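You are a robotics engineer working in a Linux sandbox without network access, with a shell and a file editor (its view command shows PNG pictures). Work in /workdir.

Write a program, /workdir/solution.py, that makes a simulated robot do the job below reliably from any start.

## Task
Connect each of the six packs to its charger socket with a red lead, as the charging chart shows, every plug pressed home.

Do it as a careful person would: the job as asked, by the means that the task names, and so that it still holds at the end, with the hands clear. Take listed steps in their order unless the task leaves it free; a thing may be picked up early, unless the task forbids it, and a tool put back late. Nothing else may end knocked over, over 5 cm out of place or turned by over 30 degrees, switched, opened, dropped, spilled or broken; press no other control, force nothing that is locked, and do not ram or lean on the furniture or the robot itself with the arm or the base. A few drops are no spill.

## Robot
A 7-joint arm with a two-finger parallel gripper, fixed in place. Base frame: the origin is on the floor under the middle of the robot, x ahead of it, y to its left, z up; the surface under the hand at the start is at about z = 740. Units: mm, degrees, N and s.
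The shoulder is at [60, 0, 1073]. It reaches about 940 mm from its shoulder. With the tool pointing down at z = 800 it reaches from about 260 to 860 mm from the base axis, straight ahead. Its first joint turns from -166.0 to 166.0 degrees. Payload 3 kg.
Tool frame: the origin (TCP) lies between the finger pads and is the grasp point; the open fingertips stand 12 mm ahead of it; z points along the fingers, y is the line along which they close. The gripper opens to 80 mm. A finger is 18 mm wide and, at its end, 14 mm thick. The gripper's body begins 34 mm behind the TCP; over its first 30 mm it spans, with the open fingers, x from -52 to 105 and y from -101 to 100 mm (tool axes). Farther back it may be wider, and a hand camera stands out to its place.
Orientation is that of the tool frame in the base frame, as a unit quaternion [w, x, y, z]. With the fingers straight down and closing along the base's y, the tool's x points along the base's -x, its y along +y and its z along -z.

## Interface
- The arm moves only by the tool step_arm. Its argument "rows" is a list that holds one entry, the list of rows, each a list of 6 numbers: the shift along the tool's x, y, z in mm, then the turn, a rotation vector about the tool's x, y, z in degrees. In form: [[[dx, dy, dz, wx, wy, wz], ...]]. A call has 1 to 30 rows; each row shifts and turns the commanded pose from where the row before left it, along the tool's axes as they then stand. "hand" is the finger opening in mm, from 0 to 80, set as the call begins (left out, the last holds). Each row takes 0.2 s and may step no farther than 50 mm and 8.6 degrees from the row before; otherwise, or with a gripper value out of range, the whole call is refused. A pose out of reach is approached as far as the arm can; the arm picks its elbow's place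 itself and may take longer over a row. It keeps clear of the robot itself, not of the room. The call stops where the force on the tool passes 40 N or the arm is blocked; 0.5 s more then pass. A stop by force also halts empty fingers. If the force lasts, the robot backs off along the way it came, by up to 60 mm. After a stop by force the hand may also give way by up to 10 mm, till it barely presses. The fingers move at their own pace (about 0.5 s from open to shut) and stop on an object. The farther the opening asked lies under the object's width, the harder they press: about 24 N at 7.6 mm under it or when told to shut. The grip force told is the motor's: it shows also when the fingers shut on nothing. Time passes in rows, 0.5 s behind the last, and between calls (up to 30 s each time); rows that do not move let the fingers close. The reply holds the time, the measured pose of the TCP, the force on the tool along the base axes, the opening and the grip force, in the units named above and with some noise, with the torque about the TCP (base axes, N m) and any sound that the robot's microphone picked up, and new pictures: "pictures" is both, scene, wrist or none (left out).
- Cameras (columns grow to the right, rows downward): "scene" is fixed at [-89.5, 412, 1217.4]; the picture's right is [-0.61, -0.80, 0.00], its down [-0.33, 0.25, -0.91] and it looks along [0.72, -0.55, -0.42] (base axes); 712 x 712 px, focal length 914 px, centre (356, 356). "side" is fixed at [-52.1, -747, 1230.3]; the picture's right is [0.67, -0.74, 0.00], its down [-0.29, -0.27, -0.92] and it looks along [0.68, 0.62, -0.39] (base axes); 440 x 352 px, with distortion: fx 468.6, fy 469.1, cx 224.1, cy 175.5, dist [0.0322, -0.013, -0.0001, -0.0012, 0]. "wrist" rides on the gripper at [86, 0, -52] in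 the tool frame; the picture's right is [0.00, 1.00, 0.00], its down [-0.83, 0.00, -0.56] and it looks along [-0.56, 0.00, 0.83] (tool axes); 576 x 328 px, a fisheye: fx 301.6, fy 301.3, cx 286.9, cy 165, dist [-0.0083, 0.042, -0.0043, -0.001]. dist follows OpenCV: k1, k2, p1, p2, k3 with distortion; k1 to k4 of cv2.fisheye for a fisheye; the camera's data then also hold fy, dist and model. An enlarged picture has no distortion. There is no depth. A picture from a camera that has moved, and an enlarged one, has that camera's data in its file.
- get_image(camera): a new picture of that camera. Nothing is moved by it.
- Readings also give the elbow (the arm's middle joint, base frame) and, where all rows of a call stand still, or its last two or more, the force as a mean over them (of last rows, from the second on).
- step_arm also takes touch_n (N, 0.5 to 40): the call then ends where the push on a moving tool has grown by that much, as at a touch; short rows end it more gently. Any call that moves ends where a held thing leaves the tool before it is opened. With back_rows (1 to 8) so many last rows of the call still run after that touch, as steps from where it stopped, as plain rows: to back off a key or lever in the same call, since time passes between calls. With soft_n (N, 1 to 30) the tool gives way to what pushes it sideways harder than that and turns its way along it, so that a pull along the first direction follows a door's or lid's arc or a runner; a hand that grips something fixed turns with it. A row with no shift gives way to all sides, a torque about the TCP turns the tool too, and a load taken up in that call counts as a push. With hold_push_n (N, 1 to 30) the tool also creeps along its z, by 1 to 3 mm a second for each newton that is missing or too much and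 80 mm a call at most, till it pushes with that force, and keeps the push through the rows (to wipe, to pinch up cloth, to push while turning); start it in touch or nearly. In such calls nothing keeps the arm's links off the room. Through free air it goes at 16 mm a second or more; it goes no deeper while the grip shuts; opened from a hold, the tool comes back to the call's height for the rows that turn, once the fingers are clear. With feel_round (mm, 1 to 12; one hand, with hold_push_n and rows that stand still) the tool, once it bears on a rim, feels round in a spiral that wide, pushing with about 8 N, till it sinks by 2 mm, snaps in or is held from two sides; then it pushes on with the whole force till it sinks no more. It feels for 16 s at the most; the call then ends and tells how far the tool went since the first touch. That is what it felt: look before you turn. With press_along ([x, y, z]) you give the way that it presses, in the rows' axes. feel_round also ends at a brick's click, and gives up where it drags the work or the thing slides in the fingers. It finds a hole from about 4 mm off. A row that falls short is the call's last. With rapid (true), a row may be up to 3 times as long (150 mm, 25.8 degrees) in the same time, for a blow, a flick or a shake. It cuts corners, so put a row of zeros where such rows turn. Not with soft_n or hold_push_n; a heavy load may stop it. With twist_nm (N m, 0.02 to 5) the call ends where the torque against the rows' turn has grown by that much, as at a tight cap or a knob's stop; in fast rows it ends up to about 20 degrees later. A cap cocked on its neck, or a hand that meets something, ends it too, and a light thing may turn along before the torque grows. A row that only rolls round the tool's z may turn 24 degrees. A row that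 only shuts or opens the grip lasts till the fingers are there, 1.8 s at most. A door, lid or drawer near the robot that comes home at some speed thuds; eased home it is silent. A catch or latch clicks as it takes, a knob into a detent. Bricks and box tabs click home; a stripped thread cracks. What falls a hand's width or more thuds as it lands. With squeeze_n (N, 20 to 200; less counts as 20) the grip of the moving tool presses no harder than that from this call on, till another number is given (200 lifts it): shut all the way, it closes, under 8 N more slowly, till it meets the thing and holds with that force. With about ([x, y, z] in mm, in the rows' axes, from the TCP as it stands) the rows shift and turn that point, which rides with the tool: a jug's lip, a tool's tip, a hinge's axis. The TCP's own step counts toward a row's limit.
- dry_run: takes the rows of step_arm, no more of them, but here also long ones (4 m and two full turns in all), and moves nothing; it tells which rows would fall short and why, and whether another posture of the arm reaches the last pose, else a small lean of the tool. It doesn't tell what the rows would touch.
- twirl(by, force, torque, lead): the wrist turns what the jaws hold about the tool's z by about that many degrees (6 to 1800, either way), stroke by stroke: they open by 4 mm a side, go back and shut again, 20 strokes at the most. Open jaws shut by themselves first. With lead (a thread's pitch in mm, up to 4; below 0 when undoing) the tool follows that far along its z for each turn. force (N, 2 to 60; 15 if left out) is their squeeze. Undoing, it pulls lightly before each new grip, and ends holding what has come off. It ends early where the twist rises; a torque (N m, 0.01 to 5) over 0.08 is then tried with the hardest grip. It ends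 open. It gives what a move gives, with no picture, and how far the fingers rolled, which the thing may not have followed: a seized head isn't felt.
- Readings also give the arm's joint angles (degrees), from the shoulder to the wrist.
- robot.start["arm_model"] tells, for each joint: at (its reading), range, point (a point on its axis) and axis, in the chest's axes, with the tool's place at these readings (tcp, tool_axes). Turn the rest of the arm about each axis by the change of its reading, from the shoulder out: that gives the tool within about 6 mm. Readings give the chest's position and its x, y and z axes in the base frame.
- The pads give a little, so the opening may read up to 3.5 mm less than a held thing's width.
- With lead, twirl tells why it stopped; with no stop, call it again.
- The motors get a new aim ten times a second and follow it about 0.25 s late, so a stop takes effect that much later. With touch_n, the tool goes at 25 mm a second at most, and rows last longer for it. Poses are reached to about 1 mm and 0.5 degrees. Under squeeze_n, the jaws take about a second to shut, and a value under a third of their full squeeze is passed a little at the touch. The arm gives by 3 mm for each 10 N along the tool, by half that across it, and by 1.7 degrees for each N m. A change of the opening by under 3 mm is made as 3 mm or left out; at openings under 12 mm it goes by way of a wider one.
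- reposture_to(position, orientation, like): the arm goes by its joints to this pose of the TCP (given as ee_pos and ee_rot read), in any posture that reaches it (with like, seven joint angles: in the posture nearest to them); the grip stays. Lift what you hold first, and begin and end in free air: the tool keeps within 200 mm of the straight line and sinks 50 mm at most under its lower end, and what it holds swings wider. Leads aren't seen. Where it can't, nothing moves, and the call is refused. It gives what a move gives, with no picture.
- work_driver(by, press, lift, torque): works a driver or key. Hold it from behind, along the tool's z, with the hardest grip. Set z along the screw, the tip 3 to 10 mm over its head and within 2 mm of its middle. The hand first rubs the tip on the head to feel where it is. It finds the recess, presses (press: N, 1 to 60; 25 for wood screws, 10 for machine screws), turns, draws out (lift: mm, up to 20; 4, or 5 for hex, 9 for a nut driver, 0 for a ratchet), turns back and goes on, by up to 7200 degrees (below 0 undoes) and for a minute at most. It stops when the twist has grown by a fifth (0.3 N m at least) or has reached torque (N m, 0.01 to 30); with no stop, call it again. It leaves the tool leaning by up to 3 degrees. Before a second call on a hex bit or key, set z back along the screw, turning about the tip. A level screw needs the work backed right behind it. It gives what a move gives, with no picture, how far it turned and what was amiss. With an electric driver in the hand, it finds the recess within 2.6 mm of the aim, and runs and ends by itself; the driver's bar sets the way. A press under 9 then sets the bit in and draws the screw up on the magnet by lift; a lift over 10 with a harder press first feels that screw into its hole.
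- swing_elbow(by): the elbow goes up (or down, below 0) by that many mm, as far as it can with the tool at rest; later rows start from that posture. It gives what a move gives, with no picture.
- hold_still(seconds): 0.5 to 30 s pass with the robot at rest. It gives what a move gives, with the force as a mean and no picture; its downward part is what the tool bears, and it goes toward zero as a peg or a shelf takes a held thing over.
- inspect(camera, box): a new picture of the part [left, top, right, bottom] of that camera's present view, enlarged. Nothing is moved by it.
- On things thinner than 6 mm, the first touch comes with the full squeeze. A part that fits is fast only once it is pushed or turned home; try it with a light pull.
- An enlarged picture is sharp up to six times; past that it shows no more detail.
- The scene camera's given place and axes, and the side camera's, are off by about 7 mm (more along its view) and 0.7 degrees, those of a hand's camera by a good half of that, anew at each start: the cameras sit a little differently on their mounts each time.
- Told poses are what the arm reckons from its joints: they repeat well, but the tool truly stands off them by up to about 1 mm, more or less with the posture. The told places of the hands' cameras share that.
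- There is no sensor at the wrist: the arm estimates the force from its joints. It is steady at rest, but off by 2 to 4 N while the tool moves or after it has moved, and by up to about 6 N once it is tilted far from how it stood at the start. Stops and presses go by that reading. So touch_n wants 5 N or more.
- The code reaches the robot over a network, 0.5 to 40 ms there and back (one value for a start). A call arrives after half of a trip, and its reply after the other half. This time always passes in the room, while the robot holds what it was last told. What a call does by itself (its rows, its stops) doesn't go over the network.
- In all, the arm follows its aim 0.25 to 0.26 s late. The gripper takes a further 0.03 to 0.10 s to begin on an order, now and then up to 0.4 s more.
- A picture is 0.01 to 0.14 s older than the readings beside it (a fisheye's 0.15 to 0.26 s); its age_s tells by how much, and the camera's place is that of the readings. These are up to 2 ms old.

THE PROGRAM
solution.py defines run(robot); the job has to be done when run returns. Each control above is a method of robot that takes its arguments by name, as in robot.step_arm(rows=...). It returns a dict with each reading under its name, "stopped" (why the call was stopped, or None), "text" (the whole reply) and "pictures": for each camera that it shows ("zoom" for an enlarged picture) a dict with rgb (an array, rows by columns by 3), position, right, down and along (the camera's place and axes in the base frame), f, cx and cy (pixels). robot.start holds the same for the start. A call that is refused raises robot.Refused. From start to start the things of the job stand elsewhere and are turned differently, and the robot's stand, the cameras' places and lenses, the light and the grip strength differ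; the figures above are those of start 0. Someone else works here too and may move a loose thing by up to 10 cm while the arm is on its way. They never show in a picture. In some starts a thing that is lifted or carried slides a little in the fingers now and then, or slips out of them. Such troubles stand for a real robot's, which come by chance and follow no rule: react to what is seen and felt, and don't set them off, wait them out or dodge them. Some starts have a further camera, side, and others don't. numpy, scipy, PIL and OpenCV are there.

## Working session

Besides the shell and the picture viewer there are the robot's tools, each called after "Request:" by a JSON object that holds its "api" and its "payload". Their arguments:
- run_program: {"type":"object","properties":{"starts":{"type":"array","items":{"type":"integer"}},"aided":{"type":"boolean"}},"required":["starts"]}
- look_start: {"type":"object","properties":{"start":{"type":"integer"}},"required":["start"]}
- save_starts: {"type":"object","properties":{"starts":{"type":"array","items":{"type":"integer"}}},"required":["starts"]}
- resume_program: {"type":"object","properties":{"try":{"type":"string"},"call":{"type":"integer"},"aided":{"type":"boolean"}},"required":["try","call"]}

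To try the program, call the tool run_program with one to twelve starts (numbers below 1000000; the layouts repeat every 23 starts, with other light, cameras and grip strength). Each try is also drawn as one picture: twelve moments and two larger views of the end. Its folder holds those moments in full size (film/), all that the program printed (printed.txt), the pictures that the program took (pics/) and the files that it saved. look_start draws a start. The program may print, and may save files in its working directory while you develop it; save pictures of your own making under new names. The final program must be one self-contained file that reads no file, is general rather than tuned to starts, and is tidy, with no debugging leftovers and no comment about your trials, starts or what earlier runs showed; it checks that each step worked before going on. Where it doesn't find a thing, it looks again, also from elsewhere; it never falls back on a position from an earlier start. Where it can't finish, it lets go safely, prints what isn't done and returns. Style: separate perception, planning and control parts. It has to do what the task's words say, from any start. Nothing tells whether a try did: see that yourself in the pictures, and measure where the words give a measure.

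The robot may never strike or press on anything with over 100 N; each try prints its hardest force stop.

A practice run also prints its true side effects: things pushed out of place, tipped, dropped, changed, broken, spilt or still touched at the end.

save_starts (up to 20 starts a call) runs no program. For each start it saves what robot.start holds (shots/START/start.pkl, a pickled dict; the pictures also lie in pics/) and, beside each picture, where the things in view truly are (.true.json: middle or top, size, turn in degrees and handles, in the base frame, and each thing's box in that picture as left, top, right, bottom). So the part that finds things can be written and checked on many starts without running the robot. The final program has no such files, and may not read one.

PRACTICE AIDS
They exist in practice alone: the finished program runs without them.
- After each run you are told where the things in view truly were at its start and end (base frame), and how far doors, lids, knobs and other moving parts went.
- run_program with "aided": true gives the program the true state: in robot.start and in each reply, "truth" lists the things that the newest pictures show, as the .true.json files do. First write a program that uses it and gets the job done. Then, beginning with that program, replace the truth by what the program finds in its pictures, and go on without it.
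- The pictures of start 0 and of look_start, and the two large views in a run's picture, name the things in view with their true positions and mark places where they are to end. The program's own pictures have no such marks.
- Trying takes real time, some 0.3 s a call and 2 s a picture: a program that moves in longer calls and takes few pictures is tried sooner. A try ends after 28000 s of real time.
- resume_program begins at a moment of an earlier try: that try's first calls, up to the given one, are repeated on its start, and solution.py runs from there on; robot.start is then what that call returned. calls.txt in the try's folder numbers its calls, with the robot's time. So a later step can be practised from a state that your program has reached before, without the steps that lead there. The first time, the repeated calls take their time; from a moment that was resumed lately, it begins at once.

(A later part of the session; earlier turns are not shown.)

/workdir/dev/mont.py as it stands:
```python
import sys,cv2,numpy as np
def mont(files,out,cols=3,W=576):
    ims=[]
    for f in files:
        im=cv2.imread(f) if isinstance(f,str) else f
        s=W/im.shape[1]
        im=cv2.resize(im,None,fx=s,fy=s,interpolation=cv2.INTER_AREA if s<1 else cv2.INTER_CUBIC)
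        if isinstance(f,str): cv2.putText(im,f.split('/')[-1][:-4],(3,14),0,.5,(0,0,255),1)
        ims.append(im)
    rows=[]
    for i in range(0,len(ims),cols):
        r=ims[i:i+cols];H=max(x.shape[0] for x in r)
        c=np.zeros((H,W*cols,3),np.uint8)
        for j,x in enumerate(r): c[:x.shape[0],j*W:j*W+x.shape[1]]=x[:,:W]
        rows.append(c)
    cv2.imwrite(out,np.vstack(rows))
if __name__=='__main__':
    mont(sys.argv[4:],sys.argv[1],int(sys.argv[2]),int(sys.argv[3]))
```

```bash
cd /workdir; cat src/j_job.py; cat src/i_skills.py
```

```text
# ---------------------------------------------------------------------------
# The job
# ---------------------------------------------------------------------------

def move_lead(arm, site, view, grasp, heading=270):
    """Lay out a loose lead, by about this grasp.  A plug is first measured closely."""
    if grasp.plug is not None:
        rough, grasp = grasp.plug, best_grasp(site, carrying_grasps(measure_plug(arm, site, grasp.plug)), view)
        if grasp is None:
            return site.missed.append(middle_of(rough))
    pick(arm, site, grasp)
    return lay_out(arm, site, *laying(grasp, heading))


def fetch_lead(arm, site, side):
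    """Bring a loose lead, best from this side of the station, to the free part of the table or a step nearer to it."""
    for x, y in ((50, 260), (50, -260), (-110, 320), (-110, -320), (170, 200), (170, -200), (60, 400), (60, -400)):
        view = look_at(arm, site, vec(x, y * side, 0), 370, 328)
        plugs, stretches = loose_plugs(view), cable_stretches(view)
        grasp = best_hold(site, view, plugs, stretches)
        if grasp is not None:
            return move_lead(arm, site, view, grasp)
        sweep = best_rake(site, plugs, stretches)
        if sweep is not None:
            return rake(arm, site, *sweep)
    site.start_afresh()
    raise Trouble("no loose lead is found")


def take_loose_lead(arm, site, side):
    """Grip a lead, best one for this side, by a plug that points the way the hand will face at the pack.

    Returns the grasp and that heading."""
    for swerve, tilt in ((0, 30), (0, 30), (25, 20), (-25, 20), (0, 10), (0, 30)):
        rest(arm)
        view = look_at(arm, site, vec(-110, 0, 0), 370, 440, 180 + swerve, tilt)
        plugs = [plug for plug in loose_plugs(view) if in_front(middle_of(plug))]
        stretches = [(place, way, lead) for place, way, lead in cable_stretches(view) if in_front(lead.origin + [20, 0, 0])]
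        ends = laid_ends(site, view, plugs, side)
        for plug, heading in ends[:1 if site.laid < 3 else 3]:
            grasp = first_grasp(site, measure_plug(arm, site, plug)) if lies_ready(site, plug, heading) else None
            if grasp is not None:
                pick(arm, site, grasp)
                return grasp, heading
        plug, heading = ends[0] if ends else (None, 270)
        grasp = None if plug is None or site.misled(plug) else best_grasp(site, carrying_grasps(plug), view)
        grasp = grasp or best_hold(site, view, plugs, stretches)
        if grasp is None:
            fetch_lead(arm, site, side)
        else:
            move_lead(arm, site, view, grasp, heading)
    raise Trouble("no lead could be laid out")


def begin_lead(arm, site, chart):
    """Plug a loose lead into one of the free packs."""
    packs = set(range(6)) - site.plugged
    grasp, heading = take_loose_lead(arm, site, side_of(next_pack(chart, packs)))
    plug_into_pack(arm, site, arm.tool.relative(grasp.plug), next_pack(chart, packs, trailing_side(heading)), heading)


def finish_lead(arm, site, pack, socket, attempt):
    """Plug a lead's free end into the charger or, where it can't be gripped for that, draw it to the front."""
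    rest(arm)
    cables, path = trace_lead(arm, site, pack)
    grasp = second_grasp(site, cables, path, measure_end(arm, site, path))
    if grasp is None:
        return draw_forward(arm, site, cables, path, attempt)
    grasp = pick(arm, site, grasp)
    held = arm.tool.relative(grasp.plug)
    if grasp.pose[0] > PACK_FRONT:
        place = front_place(site.anchor, 135 if grasp.pose[3] < 180 else 225, CABLE_LENGTH)
        carry_round(arm, site.anchor, place)
    else:
        place = turned_along(site.anchor, grasp.pose, free_spot(site, grasp.pose, 180))
    return plug_into_charger(arm, site, held, place, socket)


def advance(arm, site, chart, attempts):
    """Finish the lead that is half done, or begin the next.  A lead that can't be finished is taken out again."""
    half_done = [pack for pack, socket in enumerate(chart) if (pack in site.plugged) != (socket in site.plugged)]
    site.anchor = None
    if not half_done:
        return begin_lead(arm, site, chart)
    pack = half_done[0]
    attempts[pack] += 1
    if pack in site.plugged and attempts[pack] % 9:
        site.anchor = site.sockets[pack]
        return finish_lead(arm, site, pack, chart[pack], attempts[pack])
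    unplug(arm, site, pack if pack in site.plugged else chart[pack])
    return lay_out(arm, site, 270, -110)


def secure_plugs(arm, site, presses):
    """Look at the plugs, and press home one that is not.  Returns whether nothing is left to be done."""
    arm.sounds.clear()
    views = check_plugs(arm, site)
    for socket, seat in site.unseated.items():
        if seat is not None and presses[socket] < 3:
            presses[socket] += 1
            reseat(arm, site, Cables(views), socket, seat)
            return False
    return len(site.plugged) == 12


def connect_all(arm, site, chart):
    """Join the packs to their sockets.  The plugs are checked at the end, and when one is heard to pop out."""
    attempts, presses = Counter(), Counter()
    for _ in range(MOST_STEPS):
        try:
            if len(site.plugged) < 12 and "pop" not in arm.sounds:
                advance(arm, site, chart, attempts)
            elif secure_plugs(arm, site, presses):
                return
        except Trouble as trouble:
            print(f"Not yet: {trouble}.")
            free_the_hand(arm, site)
    with suppress(Trouble):
        check_plugs(arm, site)


def report(site, chart):
    for pack, socket in enumerate(chart):
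        if not {pack, socket} <= site.plugged:
            state = "NOT connected"
        elif {pack, socket} & set(site.unseated):
            state = "connected, but a plug is NOT seen to be home"
        else:
            state = "connected"
        print(f"Pack {pack + 1} from the left, charger socket {socket - 5}: {state}.")


def run(robot):
    arm = Arm(robot)
    try:
        site = find_site(arm)
        chart = read_chart(arm, site)
    except Trouble as trouble:
        print(f"No pack is connected: {trouble}.")
        return
    connect_all(arm, site, chart)
    rest(arm)
    report(site, chart)


# ---------------------------------------------------------------------------
# Control: looking
# ---------------------------------------------------------------------------

def view_of(arm, site, target, distance, size, heading=180.0, tilt=30.0):
    """A view of a place, from as near to the wanted pose as the arm reaches."""
    heading = np.clip(heading, *np.add(site.headings(target), (12, -12)))
    poses = (viewpoint(target, distance * nearer, heading + swerve, tilt - less)
             for nearer in (1, 0.9, 0.75) for swerve in (0, -25, 25, -50, 50) for less in (0, 10, 20, 30, 40, -10))
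    pose = next((pose for pose in poses if site.reaches(pose) and arm.can(*arm.way_to(pose))), None)
    if pose is None:
        raise Trouble("a place that has to be looked at is out of reach")
    arm.travel(pose, settle=3, hand=80)
    return arm.look(size)


def look_at(arm, site, *where):
    """A view in which only the loose plugs are yellow."""
    view = view_of(arm, site, *where)
    black_out(view, site.yellow_parts())
    return view


def rest(arm):
    """Take the empty hand up in front of the packs, with the arm in its plain posture."""
    arm.move(at_level(arm.pose, max(arm.pose[2], TRAVEL_HEIGHT)))
    for _ in range(2):
        stopped = arm.move(pose_at((-85, 0.5 * arm.pose[1], 310), 180, 25))
        arm.unwind()
        if not stopped:
            return


def find_site(arm):
    """Look round till the station is found, and measure it."""
    scene = arm.robot.start["pictures"]["scene"]
    watched = scene["position"] + scene["along"] * (TABLE_GUESS - scene["position"][2]) / scene["along"][2]
    for swerve, away in itertools.product((0, 25, -25, 50, -50), (560, 480)):
        bearing = heading_of(watched) + swerve
        arm.move(viewpoint(towards(bearing) * away + UP * TABLE_GUESS, 410, 180 + bearing, 34), settle=2, hand=80)
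        station = find_station(arm.look(440), TABLE_GUESS)
        if station is not None:
            arm.work_in(station)
            return measure_site(arm)
    raise Trouble("the charger and the packs are not to be seen")


def measure_site(arm):
    """Measure the sockets, and with them the camera's mount, from all round."""
    for shift in (0, 25, -25):
        views = []
        for y, distance, heading, tilt in ((0, 320, 180, 34), (0, 280, 95, 34), (0, 240, 95, 0),
                                           (0, 280, 270, 40), (60, 190, 270, 0), (-70, 190, 270, 0)):
            arm.move(viewpoint(vec(ROW_GAP / 2, y + shift, 40), distance, heading, tilt), settle=3)
            views.append(arm.look(280))
        found = calibrate(views, level_frame(0, 0, 0, 0))
        if found is not None:
            arm.mount, station, sockets = found
            arm.work_in(station)
            return Site(arm.frame, sockets)
    raise Trouble("the sockets could not be measured")


def read_chart(arm, site):
    """For each pack the socket that the chart gives it."""
    for y, z in ((0, 300), (70, 330), (-70, 330), (0, 360)):
        packs = pack_colours(look_at(arm, site, vec(0, y / 2, PACK_TOP), z + 20, 328))
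        arm.travel(pose_at((90, y, z), 180, -14), settle=3)
        swatches = chart_colours(arm.look(440))
        numbers = None if swatches is None else match_colours(packs, swatches)
        if numbers is not None:
            return [6 + number for number in numbers]
    raise Trouble("the chart could not be read")


def measure_plug(arm, site, rough):
    """A plug's frame from two close views, given roughly where it is."""
    middle = middle_of(rough)
    heading = np.clip(nearest_turn(heading_of(rough.axes[:, 0]), 225), *np.add(site.headings(middle), (50, -50)))
    first = 38 if arm.pose[3] > heading else -38
    outlines = []
    site.missed.append(middle)
    for swerve, tilt in ((first, 0), (-first, 0), (0, 30), (2 * first, 15), (-2 * first, 15)):
        outline = outline_at(look_at(arm, site, middle, 275, 110, heading + swerve, tilt), middle, 26)
        if outline is not None:
            fits = [fit_anyhow([other, outline], meeting_point([other, outline])) for other in outlines]
            plug, miss = min(fits, key=lambda fit: fit[1], default=(None, np.inf))
            if miss < 1.0 and -3 < lowest_point(plug) < 130:
                site.missed.pop()
                return plug
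            outlines.append(outline)
    raise Trouble("a plug is not seen clearly where it was")


def trace_lead(arm, site, pack):
    """Look from several sides till the lead in a pack can be followed.  Returns the cables and the lead's path.

    If its end stays unclear, only the first part of the path is returned."""
    side, views = site.trailing[pack], []
    for x, y, swerve, tilt in ((-30, 50, 0, 32), (-30, 60, -65, 8), (-10, 40, 0, 0), (-30, 40, 65, 8),
                               (50, 70, 20, 32), (50, -60, 0, 28), (-30, -60, -30, 20)):
        target = vec(x, site.sockets[pack][1] + side * y, 45)
        views.append(look_at(arm, site, target, 325, 328, 180 + side * swerve, tilt))
        if len(views) > 3:
            cables = Cables(views)
            path, clear = cables.follow(site.plug_in(pack))
            if clear:
                return cables, path
    return cables, path[:28]


def measure_end(arm, site, path):
    """The plug at the end of a traced lead; None if the trace stops short of it or it is not seen clearly."""
    rough = plug_at_end(path)
    if len(path) * STRIDE < CABLE_LENGTH - 20:
        return None
    try:
        plug = measure_plug(arm, site, rough)
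    except Trouble:
        return None
    ends = along_plug(plug, np.arange(BOOT_END - 12, BOOT_END + 12))
    return plug if cdist(ends, path[-1:]).min() < 8 and plug.axes[:, 0] @ rough.axes[:, 0] > 0.6 else None


def see_held(arm, reach):
    """The plug in the hand, in the tool's frame, given about how far it reaches beyond the TCP; None if unclear."""
    arm.stay(2)
    if arm.opening < PLUG_THICKNESS - 3.5:
        raise Trouble("the plug has slipped out of the fingers")
    return fit_held(arm.look(138, at=(287, 259)), reach if arm.opening < PLUG_WIDTH - 4 else None)


def measure_held(arm, reach):
    """The plug in the hand, looked at against another background if need be."""
    for _ in range(2):
        held = see_held(arm, reach)
        if held is not None:
            return held
        arm.go(arm.pose + vec(-12, 0, 5, 0, 0, 0))
    raise Trouble("the plug in the hand is not seen clearly")


def measure_again(arm, held):
    """The upright plug in the hand once more.  A change counts when it is also seen against another background."""
    seen = [held]
    for _ in range(4):
        now = see_held(arm, reach_of(held))
        if now is not None and dip_of(now) > 40:
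            if any(abs(dip_of(now) - dip_of(before)) < 6 and np.linalg.norm(now.origin - before.origin) < 2.2
                   for before in seen):
                return now
            seen.append(now)
        arm.go(arm.pose + vec(-11, 0, 0, 0, 0, 0))
    return held


def check_plugs(arm, site):
    """Look at all plugs from several sides, and note those that are out or not home.  Returns the views."""
    rest(arm)
    sides = ((75, 95, 5), (-75, 95, 5), (-75, 180, 0), (75, 180, 0), (75, 270, 5), (-75, 270, 5))
    views = [view_of(arm, site, vec(ROW_GAP / 2, y, 60), 250, 280, heading, tilt) for y, heading, tilt in sides]
    seats = {socket: seat_of(views, site.plug_in(socket)) for socket in site.plugged}
    site.plugged -= {socket for socket in seats if seats[socket] is None and seen_empty(views, site.sockets[socket])}
    site.unseated = {socket: seats[socket] for socket in site.plugged if not is_home(seats[socket])}
    return views


# ---------------------------------------------------------------------------
# Control: handling
# ---------------------------------------------------------------------------

def come_down(arm, pose):
    arm.move(pose, step=4, touch_n=7)
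    if arm.tool.origin[2] > pose[2] + 4:
        raise Trouble("the fingers came down on something")


def follow_plug(arm, site, grasp):
    """Go after a free plug if the hand, bearing on its cable, has pushed it ahead.  Returns the grasp as it is then."""
    for _ in range(3):
        arm.stay(2)
        view = arm.look(220, at=(287, 218))
        black_out(view, site.yellow_parts())
        plug = plug_near(view, grasp.plug)
        moved = plug is not None and np.linalg.norm(along_plug(plug, 27) - along_plug(grasp.plug, 27)) > 5.5
        better = grasp_like(site, grasp, plug) if moved else None
        if better is None:
            break
        grasp = better
        arm.go(raised(arm.pose, 12), raised(grasp.pose, 12), step=6, swing=4, hand=grasp.opening)
        come_down(arm, grasp.pose)
    return grasp


def pick(arm, site, grasp):
    """Lower the open fingers round a thing and shut them on it.  Returns the grasp as it was made."""
    site.tried.append(grasp.pose)
    back = pose_at(UP - min(np.tan(np.radians(grasp.pose[4])), 0) * towards(grasp.pose[3]), 0)
    hover = grasp.pose + 60 * back
    arm.travel(at_level(hover, max(hover[2], TRAVEL_HEIGHT + 15)), hand=grasp.opening)
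    arm.unwind()
    arm.go(hover)
    arm.go(grasp.pose + 14 * back, step=15)
    come_down(arm, grasp.pose)
    if site.anchor is not None and grasp.plug is not None:
        grasp = follow_plug(arm, site, grasp)
    if arm.stay(4, hand=0):
        arm.move(raised(grasp.pose, 1.5), step=4)
        arm.stay(4, hand=0)
    if not (arm.holding and grasp.width - 3.5 < arm.opening < grasp.width + 3):
        arm.stay(3, hand=grasp.opening)
        raise Trouble("the fingers did not shut on what they were meant to")
    return grasp


def let_go(arm, ahead=0, wide=0):
    """Open the fingers a little and take the hand up.

    A cable may catch on the pads: where there is room, the hand first draws ahead, or opens wide on the way."""
    opening = min(arm.opening + 16, 80)
    if arm.stay(3, hand=opening):
        arm.stay(3, hand=opening)
    aside = arm.pose + pose_at(ahead * (towards(arm.pose[3]) + UP / 4), 0)
    arm.go(aside, raised(aside, 30), step=8)
    if wide > opening:
        arm.stay(3, hand=wide)
    arm.move(at_level(arm.pose, max(arm.pose[2], TRAVEL_HEIGHT)), step=20)


def lay_out(arm, site, heading, y):
    """Take the held lead to the free part of the table and lay it down along the packs, trailing the hand to y."""
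    here = arm.pose
    arm.go(at_level(here, max(here[2], 90)), pose_at((LAY_OUT_X, here[1], max(here[2], 190)), here[3]),
           pose_at((LAY_OUT_X, here[1] * 0.7, 270), heading), pose_at((LAY_OUT_X, -1.1 * y, 270), heading),
           step=22, settle=2)
    if not arm.holding:
        raise Trouble("a lead has slipped out of the fingers")
    set_down(arm, pose_at((LAY_OUT_X, y, 0), heading, *here[4:]))
    site.note_laid()


def set_down(arm, pose):
    """Put down what the hand holds: go down to a pose, or till the table is felt or the fingers are about to touch it."""
    down = at_level(pose, max(pose[2], fingertip_drop(tool_frame(pose).axes, arm.opening) + 1))
    arm.go(at_level(down, max(down[2] + 10, 42)), step=18)
    arm.move(down, step=4, touch_n=7)
    let_go(arm, wide=60)


def carry_round(arm, anchor, goal, length=CABLE_LENGTH):
    """Lift the held end of a lead and take it round its anchor to above a goal."""
    way = orbit(anchor, arm.pose, goal, length)
    arm.go(at_level(arm.pose, max(arm.pose[2] + 10, way[0][2] - 20)), *way, step=12, swing=6)


def draw_forward(arm, site, cables, path, attempt):
    """Pinch a plugged lead's cable and put its free end down in front of the packs."""
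    grasp = best_grasp(site, among(cables, path, pinch_grasps(path)))
    if grasp is None:
        raise Trouble("the hand has no room at the free end of a lead")
    pick(arm, site, grasp)
    at = int(np.argmin(cdist(path, grasp.pose[None, :3])))
    place = front_place(site.anchor, draw_azimuth(site.anchor, plug_at_end(path), grasp.pose[3], attempt), at * STRIDE)
    carry_round(arm, site.anchor, place, at * STRIDE)
    set_down(arm, at_level(place, (CABLE_LENGTH - at * STRIDE) / 2))
    site.note_laid()


def rake(arm, site, start, end):
    """Bring the shut fingers down beside the station and sweep a cable away from it."""
    site.tried.append(start)
    arm.travel(at_level(end, 130), hand=0)
    arm.go(at_level(0.8 * start + 0.2 * end, 70), raised(start, 14), step=12)
    arm.move(start, step=4, touch_n=7)
    arm.go(raised(end, arm.pose[2] - start[2]), step=8)
    arm.go(at_level(end, 130), step=20)


def swivel_pose(arm, site, place):
    """A spot of the table and a heading, near to those of a pose, at which the arm can swivel a plug."""
    for pose in swivel_poses(site, place):
        if arm.can(*(pose + vec(0, 0, z, 0, tilt, 0) for z, tilt in ((60, 15), (30, -33), (30, 0), (60, 15)))):
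            return pose
    raise Trouble("the arm has no room to swivel a plug")


def stand_up(arm, site, expected, place):
    """Swivel the plug upright in the fingers, with its tip on the table, about in a given pose.

    expected tells about how the plug lies in the hand."""
    arm.go(at_level(arm.pose, max(arm.pose[2], 50)), step=15)
    spot = swivel_pose(arm, site, place)
    lookout = spot + vec(0, 0, 60, 0, 15, 0)
    arm.go(lookout, step=15, swing=5)
    held = measure_held(arm, reach_of(expected))
    if abs(dip_of(held) - dip_of(expected)) > 7:
        held = expected
    load = np.clip(0.42 * arm.reply["gripper_force"] + 1, 12, 20)
    for attempt in range(7):
        if (attempt > 0 and abs(dip_of(held) - 90.5) < 4 + 1.5 * attempt) or held.origin[2] < 20:
            break
        path = swivel_path(held, spot[:3], spot[3], load)
        arm.go(raised(path[0], 14), step=15)
        arm.move(*path, step=3, swing=5, settle=1)
        reach = arm.tool.origin[2]
        arm.go(raised(path[-1], 15), lookout, step=15)
        before, held = held, measure_held(arm, reach)
        if (90 - dip_of(held)) / (90 - dip_of(before)) > 0.5:
            load = min(load + 3.5, 26)
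    if not stands_upright(held):
        raise Trouble("the plug would not stand upright in the fingers")
    return held


def push_down(arm, force, unloaded):
    """Lower the tool till it bears so much more than unloaded.  Returns the height it has then."""
    for _ in range(10):
        missing = force + unloaded - arm.force[2]
        if missing < 1.5 or arm.move(raised(arm.pose, -np.clip(missing * GIVE, 1, 4)), step=2):
            break
    return arm.tool.origin[2]


def press_in(arm, aim, wiggle):
    """From above a socket, feel for its hole with the held plug and press it in.  Whether it has snapped home."""
    arm.go(raised(aim, 20), step=12)
    arm.go(raised(aim, 3), step=5, settle=1)
    unloaded, heard = arm.force[2], len(arm.sounds)
    arm.move(raised(aim, -3), step=2)
    arm.move(*stirring(aim, wiggle))
    if push_down(arm, 17, unloaded) < aim[2] - 1.2:
        for force in (21, 26):
            push_down(arm, force, unloaded)
            if "snap" in arm.sounds[heard:] and arm.tool.origin[2] < aim[2] - 5:
                arm.move(at_level(arm.pose, arm.tool.origin[2] - 1), step=4)
                return True
    arm.move(raised(aim, 10), step=4)
    return False


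def press_home(arm, held, socket, height):
    """From a little way off a socket, bring the held plug over it at this height and press it home.

    Returns None when it is home; else the hand comes back, and what is returned is how it holds the plug."""
    lookout = arm.pose
    for number, (dx, dy) in enumerate(((0, 0), (0, 0), (0, 2.2), (0, -2.2), (1.8, 0), (-1.8, 0))):
        held = measure_again(arm, held)
        if not stands_upright(held):
            break
        mouth = over_socket(held, socket + [dx, dy, 0], lookout[3])
        arm.go(at_level(mouth, height), step=12)
        if press_in(arm, mouth, 3 * (number > 0)):
            return None
        arm.go(at_level(mouth, height), lookout, step=12)
    return held


def plug_into_pack(arm, site, held, pack, heading):
    """Stand the held plug up, let the lead hang, trail it up to a pack from the front and press the plug in."""
    socket, side = site.sockets[pack], trailing_side(heading)
    place = pose_at(arm.pose[:3], np.clip(heading, arm.pose[3] - 45, arm.pose[3] + 45))
    heading = heading if across_width(held) else 360
    for _ in range(2):
        held = stand_up(arm, site, held, place)
        arm.go(at_level(arm.pose, 120), pose_at((-155, socket[1] - 20 * side, 250), heading), step=25, settle=2)
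        arm.go(pose_at((-60, socket[1] - 10 * side, 90), heading), step=15)
        held = press_home(arm, held, socket, 88)
        if held is None:
            site.note_plugged(pack)
            site.trailing[pack] = side
            return let_go(arm)
        arm.go(pose_at((LAY_OUT_X, socket[1] - 60 * side, 200), heading), at_level(place, 120), step=18)
    raise Trouble("a plug would not go into its pack")


def plug_into_charger(arm, site, held, place, socket):
    """Stand a lead's free plug up near a place, carry it round its pack and press it into the charger."""
    anchor, target = site.anchor, site.sockets[socket]
    behind = 1 if target[1] < anchor[1] else -1
    for _ in range(3):
        held = stand_up(arm, site, held, place)
        if "pop" in arm.sounds:
            raise Trouble("a plug has come out of its socket")
        heading = 180 + 90 * behind if across_width(held) else 360
        lookout = target + ([-35, 0, 0] if across_width(held) else [-25, 25 * behind, 0])
        way = [arm.pose] + orbit(anchor, arm.pose, over_socket(held, lookout, heading))
        arm.go(*way, step=12, swing=6)
        try:
            held = press_home(arm, held, target, tether_height(anchor, over_socket(held, target, heading)))
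        finally:
            if held is not None and arm.holding:
                arm.go(at_level(arm.pose, tether_height(anchor, arm.pose)), *way[::-1], step=12, swing=6)
        if held is None:
            site.note_plugged(socket)
            return let_go(arm, ahead=22 if heading == 360 else 0)
    raise Trouble("a plug would not go into the charger")


def reseat(arm, site, cables, socket, seat):
    """Grip a plug that stands out or askew, with the fingers clear of the cables; set it upright and press it home."""
    grasp = min(seated_grasps(site, socket, seat), key=lambda grasp: cables.filling(grasp.taken(60)))
    pick(arm, site, grasp)
    unloaded = arm.force[2]
    arm.move(grasp.pose - vec(*seat[:2], 0, 0, 0, 0), step=2)
    push_down(arm, 24, unloaded)
    arm.move(at_level(arm.pose, arm.tool.origin[2] - 1), step=4)
    let_go(arm)


def unplug(arm, site, socket):
    """Pull a plug out of its socket and lift its lead clear of the others."""
    grasp = seated_grasps(site, socket, np.zeros(3))[0]
    pick(arm, site, grasp)
    site.plugged.discard(socket)
    arm.go(raised(grasp.pose, 20), step=4)
    arm.go(at_level(grasp.pose, 270), step=15)


def free_the_hand(arm, site):
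    """Put down in front of the packs whatever the hand holds, and take the hand up."""
    here = arm.pose
    if arm.holding:
        spot, height = pose_at(free_spot(site, here, here[3]), here[3]), max(here[2], 120)
        if here[0] > -60:
            arm.move(at_level(here, height), pose_at((-60, here[1], 120), here[3]), step=15)
        arm.move(at_level(spot, 55), step=15)
        arm.move(at_level(spot, 14), step=5, touch_n=6)
        with suppress(Trouble):
            let_go(arm, wide=60)
    arm.move(at_level(arm.pose, max(arm.pose[2], TRAVEL_HEIGHT)), step=12)
```

```bash
cd /workdir; cat dev/show2.py; python3 dev/show2.py 3 430 058_start126:t1184,1187,1190,1194,1201,1208
```

```text
"""show2.py cols W run:tags:idx,idx ... : montage over several runs"""
exec(open('/workdir/dev/lib.py').read())
import os
if os.path.exists('/workdir/v/a.png'): os.remove('/workdir/v/a.png')
ims=[]
for spec in sys.argv[3:]:
    run,tags,*idx=spec.split(':')
    L=[l for l in load(run)['log'] if l['tag'] in tags.split(',') or tags=='all']
    if idx and idx[0].startswith('t'): L=[min(L,key=lambda l:abs(l['t']-float(t))) for t in idx[0][1:].split(',')]
    elif idx: L=[L[int(k)] for k in idx[0].split(',')]
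    for l in L:
        im=bgr(l['rgb']);cv2.putText(im,f"{run.split('start')[-1]} {l['tag']} {l['t']:.0f}",(3,28),0,1,(255,0,0),2);ims.append(im)
mont(ims,'/workdir/v/a.png',int(sys.argv[1]),int(sys.argv[2]))Traceback (most recent call last):
  File "/workdir/dev/show2.py", line 13, in <module>
    mont(ims,'/workdir/v/a.png',int(sys.argv[1]),int(sys.argv[2]))
    ~~~~^^^^^^^^^^^^^^^^^^^^^^^^^^^^^^^^^^^^^^^^^^^^^^^^^^^^^^^^^^
  File "/workdir/dev/mont.py", line 16, in mont
    cv2.imwrite(out,np.vstack(rows))
                    ~~~~~~~~~^^^^^^
    return _nx.concatenate(arrs, 0, dtype=dtype, casting=casting)
           ~~~~~~~~~~~~~~~^^^^^^^^^^^^^^^^^^^^^^^^^^^^^^^^^^^^^^^
ValueError: need at least one array to concatenate
```

```bash
cd /workdir; cat src/g_plan.py
```

```text
# ---------------------------------------------------------------------------
# Planning: where the hand can be
# ---------------------------------------------------------------------------

HAND_BODY = np.concatenate([box_points(low, high, 10) for low, high in (
    ((-22, -102, -44), (22, 102, -34)), ((-32, -102, -100), (32, 102, -50)),
    ((-52, -20, -95), (-28, 20, -45)), ((73, -16, -70), (100, 16, -42)), ((-45, -45, -160), (45, 45, -100)))])
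FINGER = np.concatenate([box_points((-9, 0, -6), (9, 14, 12), 4.5), box_points((-10, 6, -34), (10, 26, -16), 6)])
PAD = box_points((-8.5, 0, -8.5), (8.5, 0, 8.5), 1)


def viewpoint(target, distance, heading, tilt):
    """The pose from which the hand camera looks at a point."""
    return pose_at(target - tool_axes(heading, tilt) @ (CAMERA_AT + distance * CAMERA_ALONG), heading, tilt)


class Site:
    """What is known of the station: its frame, its sockets and which of them hold a plug."""

    def __init__(self, frame, sockets):
        self.frame = frame
        self.sockets = sockets
        self.plugged = set()
        self.unseated = {}  # by socket, how far its plug was last seen to stand off its place
        self.trailing = [1] * 6  # by pack, the side to which its lead's free end was let fall
        self.anchor = None  # where the lead in hand is plugged in, if it is
        self.laid = 0  # how often a lead has been laid out since the last plug went in
        self.tried = []  # the grasps since a lead was last laid out or plugged in
        self.missed = []  # the places at which a closer look has shown no plug that can be gripped

    def start_afresh(self):
        self.tried, self.missed = [], []

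    def note_laid(self):
        self.laid += 1
        self.start_afresh()

    def note_plugged(self, socket):
        self.plugged.add(socket)
        self.unseated.pop(socket, None)
        self.laid = 0
        self.start_afresh()

    def plug_in(self, socket):
        """The frame of a plug that is home in a socket."""
        return Frame(self.sockets[socket] - HOME_DEPTH * UP, turn([0, 0, 90]) @ turn([0, 90, 0]))

    def yellow_parts(self):
        """The corners of boxes round the sockets' frames and the plugs in them."""
        frames = [place + box_points((-14, -9, 0), (14, 9, 1), 99) for place in self.sockets]
        return frames + [self.sockets[k] + box_points((-11, -7.5, 0), (11, 7.5, 26), 99) for k in self.plugged]

    def doubt(self, pose):
        """How often a pose like this one has been tried lately."""
        return sum(np.exp(-np.sum(((pose - tried) / [20, 20, 20, 25, 40, 25]) ** 2)) for tried in self.tried)

    def tries(self, plug):
        """How often the fingers have lately gone for a plug where this one is."""
        return sum(np.linalg.norm(pose[:3] - middle_of(plug)) < 40 for pose in self.tried)

    def misled(self, plug):
        """How often a closer look has been in vain where this plug seems to be."""
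        return sum(np.linalg.norm(place - middle_of(plug)) < 20 for place in self.missed)

    def facing(self, place):
        """The heading at which the hand, at a place, faces the robot."""
        return 180 + heading_of(self.frame.outward(place)) - heading_of(self.frame.axes[:, 0])

    def headings(self, place):
        """The least and the greatest heading that the wrist allows at a place."""
        return self.facing(place) - 110, self.facing(place) + 200

    def reaches(self, pose):
        tool = self.frame.carry(tool_frame(pose))
        wrist = tool.outward([0, 0, -207]) - 88 * towards(heading_of(tool.origin))
        least, greatest = self.headings(pose[:3])
        return (225 < np.linalg.norm(wrist - SHOULDER) < 695 and np.hypot(*tool.origin[:2]) > 285
                and least <= pose[3] <= greatest)

    def room(self, pose, opening):
        """How far the hand keeps off the station and the plugs in it, and its body off the table."""
        fingers = [(FINGER + [0, opening / 2, 0]) * [1, side, 1] for side in (-1, 1)]
        points = tool_frame(pose).outward(np.concatenate([HAND_BODY] + fingers))
        plugs = [(self.sockets[k] - [13, 10, 0], self.sockets[k] + [13, 10, 33]) for k in self.plugged]
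        return min(box_distance(points, STATION_BOXES + plugs).min(), points[:len(HAND_BODY), 2].min() - 3)


def side_of(socket):
    """1 for the sockets in the left half of a row, -1 for the others."""
    return 1 if socket % 6 < 3 else -1


def heading_for(bend):
    """The heading at which a lead with this first bend falls in front of the packs once it is plugged in."""
    return 270 if bend > 0 else 90


def next_pack(chart, packs, side=0):
    """Which of these packs to begin with, given the side to which the lead's free end will fall.

    That end should fall outwards, clear of the other plugs.  A lead with a short way to go bulges
    over the sockets next to it, so such leads come last; the others are done from the middle outwards."""
    return min(packs, key=lambda pack: (side_of(pack) == -side, abs(chart[pack] - 6 - pack) < 2, abs(pack - 2.4)))


def trailing_side(heading):
    """The side to which a lead's free end falls when the lead is plugged in at this heading."""
    return 1 if heading > 180 else -1


def lies_ready(site, plug, heading):
    """Whether a plug points the way that the hand will face.  The oftener it was laid out, the less is asked."""
    in_line = plug.axes[:, 0] @ towards(heading) > 0.75 - 0.45 * max(site.laid - 1, 0)
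    return in_line and site.tries(plug) + site.misled(plug) < 2


def in_front(place):
    """Whether a place lies in the free part of the table, between the robot and the packs."""
    return -225 < place[0] < PACK_FRONT - 10 and abs(place[1]) < 215


# ---------------------------------------------------------------------------
# Planning: grasps
# ---------------------------------------------------------------------------

@dataclass
class Grasp:
    pose: np.ndarray
    opening: float
    width: float
    cost: float = 0.0
    plug: Frame = None
    lead: Frame = None

    def swept(self):
        """Points just over the table that the fingers stand on or sweep as they shut."""
        strip = box_points((-10, max(self.width / 2 + 3, self.opening / 2 - 3), 0), (10, self.opening / 2 + 15, 0), 2)
        place = tool_frame(self.pose).outward([0, 0, 10])
        return level_frame(*place[:2], 3, self.pose[3]).outward(np.concatenate([strip, strip * [1, -1, 1]]))

    def taken(self, length=24):
        """Points of the space that this length of the fingers takes up, or sweeps as they shut."""
        block = box_points((-9, self.width / 2, 12 - length), (9, self.opening / 2 + 14, 12), 4)
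        return tool_frame(self.pose).outward(np.concatenate([block, block * [1, -1, 1]]))


def fingertip_drop(axes, opening):
    """How far the lowest corner of the fingers lies under the TCP."""
    return abs(axes[2]) @ [9, opening / 2 + 14, 12]


def plug_grasps(plug, least_dip, gap=6.3, behind_tip=27.0, outward=None):
    """Ways to grip a plug with its nose dipping by at least so much in the hand.

    The hand faces outward, by default the way the nose points, so that the cable leaves it at the back."""
    nose, spot = plug.axes[:, 0], along_plug(plug, behind_tip)
    outward = heading_of(nose) if outward is None else outward
    grasps = []
    for swerve, lean in itertools.product(range(-48, 49, 6), (0, -12, 12, -22, 22)):
        heading = nearest_turn(outward + swerve, 225)
        pitch = np.degrees(np.arctan2(-nose[2], nose @ towards(heading)))
        tilt = np.clip(np.clip(pitch, least_dip, 65) - pitch, -25, STEEPEST_TILT)
        axes = tool_axes(heading, tilt, lean)
        for face, width, most_askew in ((1, PLUG_WIDTH, 18), (2, PLUG_THICKNESS, 30)):
            askew = np.degrees(np.arccos(min(1, abs(axes[:, 1] @ plug.axes[:, face]))))
            if askew > most_askew or pitch + tilt < least_dip - 8:
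                continue
            opening = np.ptp(plug.outward(PLUG_CORNERS[1:]) @ axes[:, 1]) + 2 * (gap + PLUG_PARTS[2][5])
            place = spot - axes @ ([-5, 0, 7.5] if least_dip > 30 else [1, 0, 4])
            lift = max(0, fingertip_drop(axes, opening) + 0.4 - place[2])
            place = place + lift * (UP + 0.25 * towards(heading) - axes[2, 1] * axes[:, 1] * [1, 1, 0])
            if (spot - place) @ axes[:, 2] < 11 + abs(lean) / 8:
                cost = askew / most_askew + abs(swerve) / 60 + (lean / 24) ** 2 + lift / 20 + 0.3 * (face - 1)
                grasps.append(Grasp(pose_at(place, heading, tilt, lean), opening, width, cost, plug))
    return grasps


def cable_grasps(place, heading, lead):
    """Ways to pinch a loose lead's cable where it runs through a point along a heading.

    A lead that hangs by its middle gets a kink, so the nearer to an end, the better."""
    grasps = []
    for swerve, back, tilt in itertools.product((0, -15, 15, -30, 30), (0, 180), (0, 20)):
        way = nearest_turn(heading + swerve + back, 225)
        pose = pose_at([*place[:2], fingertip_drop(tool_axes(way, tilt), 0) + 0.4], way, tilt)
        cost = (abs(swerve) + tilt) / 30 + max(60 - np.linalg.norm(place - lead.origin), 0) / 10
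        grasps.append(Grasp(pose, 17 + 0.28 * abs(swerve), 2 * CABLE_RADIUS, cost, lead=lead))
    return grasps


def laying(grasp, heading):
    """The hand's heading and its y as it lays a lead along the packs; a plug is to point along the given heading."""
    if grasp.lead is None:
        return heading, 110 * towards(heading)[1]
    turns = (90 - heading_of(grasp.lead.axes[:, 0])) % 180 + np.arange(-360, 181, 180)
    swing = min(turns, key=lambda swing: (not 95 <= grasp.pose[3] + swing <= 345, abs(swing)))
    return grasp.pose[3] + swing, np.clip((turn([0, 0, swing]) @ (grasp.pose[:3] - grasp.lead.origin))[1], -110, 110)


def pinch_grasps(path):
    """Ways to pinch a traced cable; the nearer to its far end, the better."""
    grasps = []
    for back, swerve, tilt in itertools.product(range(2, 16), (0, -20, 20, -40, 40), (0, 20, -15)):
        along = unit(path[-back] - path[-back - 2])
        heading = nearest_turn(heading_of(along + 0.4 * unit(path[-back] - path[0])) + swerve, 225)
        axes = tool_axes(heading, tilt)
        place = path[-back - 1] - axes @ [0, 0, 2]
        place[2] = max(place[2], fingertip_drop(axes, 0) + 0.4)
        cost = back / 4 + (abs(swerve) + abs(tilt)) / 30 + abs(along[2]) ** 3
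        grasps.append(Grasp(pose_at(place, heading, tilt), 22, 2 * CABLE_RADIUS, cost))
    return grasps


def dearer(grasps, by):
    return [replace(grasp, cost=grasp.cost + by) for grasp in grasps]


def among(cables, path, grasps):
    """The grasps at the lead along a path, each the dearer the more of other leads is in the fingers' way."""
    return [replace(grasp, cost=grasp.cost + 40 * cables.crowding(grasp.taken(), path)) for grasp in grasps]


def steep_grasps(plug, outward=None):
    """Ways to grip a plug after which it can be stood upright in the fingers."""
    ways = [(0.6, 48, 6.3), (1.6, 48, 2.5)] + ([(0.0, 56, 6.3)] if pitch_of(plug) > 18 else [])
    return [grasp for cost, *way in ways for grasp in dearer(plug_grasps(plug, *way, outward=outward), cost)]


def carrying_grasps(plug):
    """Ways to grip a plug just to carry its lead."""
    ways = ((0.0, 12, 6.3, 27), (0.5, 0, 1.7, 27), (0.8, 0, 1.7, 17), (0.8, 0, 1.7, 34))
    return [grasp for cost, *way in ways for grasp in dearer(plug_grasps(plug, *way), cost)]


def best_grasp(site, grasps, view=None):
    """The best of these grasps that the arm reaches, with room for the hand and, in a view, for the fingers."""
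    tight = None
    for grasp in sorted(grasps, key=lambda grasp: grasp.cost + 2.5 * site.doubt(grasp.pose)):
        if (site.reaches(grasp.pose) and site.reaches(at_level(grasp.pose, TRAVEL_HEIGHT)) and site.doubt(grasp.pose) < 2.2
                and (view is None or clutter(view, grasp.swept()) < 0.025)):
            room = site.room(grasp.pose, grasp.opening)
            if room > 1.5:
                return grasp
            if room > 0.3 and tight is None and site.doubt(grasp.pose) < 1:
                tight = grasp
    return tight


def seated_grasps(site, socket, seat):
    """The ways to grip a plug that stands so far off its place in a socket: across its width, and its thickness."""
    place = along_plug(site.plug_in(socket), 29) + seat
    return [Grasp(pose_at(place, heading), width + 13, width)
            for heading, width in ((180 + 90 * side_of(socket), PLUG_WIDTH), (180, PLUG_THICKNESS))]


def grasp_like(site, grasp, plug):
    """The way to grip a plug that has moved which differs least from a grasp; None if the hand has no room."""
    grasps = sorted(steep_grasps(plug, grasp.pose[3]), key=lambda new: new.cost + abs(new.pose[5] - grasp.pose[5]) / 40)
    return next((new for new in grasps if site.reaches(new.pose) and site.room(new.pose, new.opening) > 1), None)


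def best_hold(site, view, plugs, stretches):
    """The best way to take a loose lead by one of these plugs or stretches of cable; the inner leads come first."""
    choices = [dearer(carrying_grasps(plug), 8 * site.misled(plug)) for plug in plugs if site.misled(plug) < 2]
    choices += [dearer(cable_grasps(*stretch), 4.0) for stretch in stretches]
    return best_grasp(site, [replace(grasp, cost=grasp.cost + max(abs(grasp.pose[1]), 170) / 20 + grasp.pose[0] / 100)
                             for grasps in choices for grasp in grasps], view)


def laid_ends(site, view, plugs, side):
    """The plugs of laid-out leads, each with the heading for plugging it in; the best to begin with comes first.

    An end that lets the other one fall to the given side is preferred."""
    def worth(plug, bend):
        off_line = np.hypot(plug.origin[0] - LAY_OUT_X, max(abs(plug.origin[1]) - 130, 0))
        ready = abs(bend) > 10 and lies_ready(site, plug, heading_for(bend))
        return (min(abs(bend), 22 + abs(bend) / 20) + 14 * ready + 8 * side * trailing_side(heading_for(bend))
                - off_line / 6 - 15 * site.misled(plug))

    ends = [(plug, bend_of(view, plug)) for plug in plugs if in_front(plug.origin) and plug.origin[0] < -70]
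    return [(plug, heading_for(bend)) for plug, bend in sorted(ends, key=lambda end: -worth(*end))]


def first_grasp(site, plug):
    """The best way to grip a lead's first plug: across its width, unless it will not lie flat."""
    grasps = steep_grasps(plug)
    flat = best_grasp(site, [grasp for grasp in grasps if grasp.width == PLUG_WIDTH])
    return best_grasp(site, grasps) if flat is None and site.laid > 2 else flat


def second_grasp(site, cables, path, plug):
    """The best way to grip the free plug of a lead that is plugged in; None if there is none, or none has worked."""
    if plug is None or site.tries(plug) > 1:
        return None
    outward = heading_of(plug.axes[:, 0] + 0.5 * unit(plug.origin - site.anchor))
    return best_grasp(site, among(cables, path, steep_grasps(plug, outward)))


def best_rake(site, plugs, stretches):
    """Poses between which the shut fingers sweep a plug or a cable away from an end of the station, or None."""
    things = [(place, along, CABLE_RADIUS, 0.6) for place, along, _ in stretches]
    things += [(along_plug(plug, behind_tip), heading_of(plug.axes[:, 0]), PLUG_WIDTH / 2, level)
               for plug in plugs for behind_tip in (24, 16, 8) for level in (2.5, 5.7)]
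    best, most = None, -np.inf
    for place, along, radius, level in things:
        side, across = np.sign(place[1]), towards(along + 90)
        if abs(across[1]) < 0.6 or abs(place[1]) < 150 or box_distance(place, STATION_BOXES[:5]) > 70:
            continue
        inward = -side * np.sign(across[1]) * across
        for swerve, tilt in itertools.product((0, -15, 15, -30, 30), (32, 16, 44)):
            heading = 180 + 90 * side + swerve
            edge = place * [1, 1, 0] + inward * (radius + 3 + 14 * abs(towards(heading) @ towards(along))) + level * UP
            start = pose_at(edge - tool_axes(heading, tilt) @ [-9, 0, 12], heading, tilt)
            end = start + vec(-25, 75 * side, 0.3, 0, 0, 0)
            if all(site.reaches(pose) for pose in (start, end, at_level(end, 130))):
                room = site.room(start, 0)
                worth = min(room, 5) - abs(swerve) / 20 - abs(tilt - 28) / 20 + 4 * abs(across[1]) + radius - level
                if room > 1.5 and worth - 3 * site.doubt(start) > most:
                    best, most = (start, end), worth - 3 * site.doubt(start)
    return best


# ---------------------------------------------------------------------------
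# Planning: paths with a plug in the hand
# ---------------------------------------------------------------------------

def swivel_path(held, spot, heading, load):
    """Poses that stand a held plug's tip on a spot of the table and turn the hand upright over it."""
    missing = (93 if dip_of(held) < 93 else 88) - dip_of(held)
    count = int(abs(missing) / 4) + 2
    step = turn([0, -missing / count, 0])
    path = []
    for _ in range(count + 1):
        tilt = max(-30, dip_of(held) - 90)
        axes = tool_axes(heading, tilt)
        under = -(held.outward(PLUG_CORNERS[0]) @ axes[2]).min() + 1
        path.append(pose_at([*(spot[:2] - (axes @ held.origin)[:2]), under - load * GIVE], heading, tilt))
        pad = held.inward(PAD)
        touching = (abs(pad + [GRIP_BEHIND_TIP, 0, 0]) < [8, 8.9, 5.3]).all(1)
        pivot = PAD[touching].mean(0) if touching.any() else vec(-5, 0, 5)
        held = Frame(pivot + step @ (held.origin - pivot), step @ held.axes)
    return path


def free_spot(site, place, heading):
    """A spot of the table in front of the packs, near a place, that the lead reaches and where the hand has room."""
    x, y = np.clip(place[0], -160, -110), np.clip(place[1], -150, 150)
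    if any(site.room(pose_at((x, y, 40), heading, tilt), PLUG_WIDTH) < 12 for tilt in (-30, 0)):
        x = min(x, LAY_OUT_X)
    if site.anchor is not None:
        x = max(x, -145)
        aside = np.sqrt((SPAN * CABLE_LENGTH) ** 2 - x ** 2)
        y = np.clip(y, site.anchor[1] - aside, site.anchor[1] + aside)
    return vec(x, y, 0)


def turned_along(anchor, pose, spot):
    """The upright pose at a spot, turned from a pose by as much as the lead swings round its anchor on the way."""
    swing = nearest_turn(heading_of(spot - anchor) - heading_of(pose[:3] - anchor), 0)
    return pose_at(spot, pose[3] + swing)


def front_place(anchor, azimuth, length):
    """The pose in front of the packs, about this way from the anchor, for a hand that holds so much of its cable."""
    aside = np.clip(anchor[1] + SPAN * length * towards(azimuth)[1], -180, 180) - anchor[1]
    away = vec(-np.sqrt((SPAN * length) ** 2 - aside ** 2), aside, -anchor[2])
    return pose_at(anchor + away, heading_of(away) % 360)


def draw_azimuth(anchor, end, heading, attempt):
    """Which way from its anchor a lead's free end is put down by a hand that has taken it at this heading.

    An end that is in front of the packs already is swung round so that it points away from them."""
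    if not in_front(middle_of(end)):
        return 180 + 45 * np.sign(heading - 180)
    askew = nearest_turn(heading_of(end.axes[:, 0]) - heading_of(end.origin - anchor), 0)
    return 180 - np.clip(askew + (0, 20, -20)[attempt % 3], -45, 45)


def swivel_poses(site, place):
    """Where on the table, and at which heading, a plug that is held near a pose may be swivelled; the best first.

    The hand should not face the robot, as its wrist would then have to flip over when it tilts."""
    facing = site.facing(free_spot(site, place, 180))
    ways = sorted(place[3] + np.arange(-90, 91, 10),
                  key=lambda way: abs(way - place[3]) + 3 * max(55 - abs(way - facing), 0))
    return (pose_at(free_spot(site, near, way), way) for way in ways for near in (place, vec(-110, place[1])))


def stands_upright(held):
    return 79 < dip_of(held) < 108 and held.origin[2] > 22


def over_socket(held, socket, heading):
    """The pose that stands a held plug upright with its tip in the mouth of a socket."""
    tilt = dip_of(held) - 90
    return pose_at(socket - tool_axes(heading, tilt) @ held.origin, heading, tilt)


def stirring(mouth, wiggle):
    """Poses that stir a plug in a socket's mouth under a growing load, so that it finds the hole."""
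    return [mouth + vec(-0.7 - 2.6 * np.sin(angle), 1.6 * np.cos(angle), -3.5 - angle / 4.2, wiggle * np.sin(angle / 1.5), 0, 0)
            for angle in np.linspace(0, 6 * np.pi, 25)] + [mouth + vec(-1, 0, -8, 0, 0, 0)]


def tether_height(anchor, place, length=CABLE_LENGTH):
    """How high the TCP may carry a lead that is plugged in at the anchor, with so much cable between them."""
    apart = np.linalg.norm(place[:2] - anchor[:2])
    return min(anchor[2] + 20 + np.sqrt(max((0.633 * length) ** 2 - max(apart - 15, 0) ** 2, 40 ** 2)), 170)


def orbit(anchor, start, goal, length=CABLE_LENGTH):
    """Poses that take a lead's free end round the plugged one, the hand turning along with the lead."""
    ends = [pose[:3] - anchor for pose in (start, goal)]
    first, last = (nearest_turn(heading_of(end), pose[3]) for end, pose in zip(ends, (start, goal)))
    radii = [np.linalg.norm(end[:2]) for end in ends]
    path = []
    for part in np.linspace(0, 1, 13)[1:]:
        azimuth = first + (last - first) * np.interp(part, [0, 0.2, 0.8, 1], [0, 0.08, 0.95, 1])
        place = anchor + towards(azimuth) * np.interp(part, [0, 0.25, 0.7, 1], [radii[0], 55, 55, radii[1]])
        angles = start[3:] + (goal[3:] - start[3:]) * min(1, part / 0.75)
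        path.append(vec(*place[:2], tether_height(anchor, place, length), *angles))
    return path
```

```bash
cd /workdir; python3 dev/show2.py 3 430 058_start126:all:t1184,1187,1190,1194,1201,1208; cat dev/lib.py
```

```text
import glob,pickle,sys,json
exec(''.join(open(f).read() for f in sorted(glob.glob('/workdir/src/*.py'))))
np.set_printoptions(precision=2,suppress=True,linewidth=170)
sys.path.insert(0,'/workdir/dev')
from mont import mont
def mkview(l): return View(l['rgb'].astype(np.float32),Frame(*l['tool']),Frame(*l['told']),l['f'],l['c'],l['mount'])
class Lazy(dict):
    def __missing__(self,k):
        if k=='rgb': return cv2.imdecode(self['jpg'],1)
        raise KeyError(k)
def load(run):
    D=pickle.load(open(glob.glob(f'/workdir/runs/{run}*')[0]+'/log.pkl','rb')) if '_' not in run else pickle.load(open(f'/workdir/runs/{run}/log.pkl','rb'))
    if isinstance(D,dict): D['log']=[Lazy(l) for l in D['log']]
    return D
def bgr(v): return np.ascontiguousarray(np.clip(v.rgb if hasattr(v,'rgb') else v,0,255).astype(np.uint8)[...,::-1])
def oldviews(run,tag=None,mount=np.zeros(6)):
    out=[]
    for l in load(run):
        if l['cam']!='wrist' or l['box'] is None or (tag is not None and l['tag']!=tag): continue
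        p=l['pic'];T=Frame(l['p'],l['R']);A=Rotation.from_matrix(np.array([p[k] for k in('right','down','along')]).T).as_matrix()
        out.append(View(p['rgb'].astype(np.float32),T,T.relative(Frame(p['position'],A)),p['f'],vec(p['cx'],p['cy']),mount))
    return out
SURVEY={k:(f'013_start{k}' if k==1 else f'014_start{k}' if k<12 else f'015_start{k}') for k in range(23)}
def ortho(v,x0,x1,y0,y1,z=4,res=1.0):
    xs=np.arange(x1,x0,-res);ys=np.arange(y1,y0,-res)
    P=np.stack(np.broadcast_arrays(xs[:,None],ys[None,:],z*1.0),-1)
    return v.colours(P)
def draw(im,v,plug,c=(0,255,0)):
    for part in PLUG_CORNERS:
        h=cv2.convexHull((v.project(plug.outward(part))*16).astype(np.int32)); cv2.polylines(im,[h],True,c,1,cv2.LINE_AA,4)
def descr(p): 
    a=p.axes; return f"{along_plug(p,19)} h{heading_of(a[:,0]):.1f} pitch{np.degrees(np.arcsin(-a[2,0])):.1f} roll{np.degrees(np.arctan2(a[2,1],a[2,2])):.1f}"
def site_of(l):
    s=Site(Frame(*l['frame']),nominal_sockets());s.plugged=set(l['plugged']);return s
def blacked(l):
    v=mkview(l);black_out(v,site_of(l).yellow_parts());return v
```

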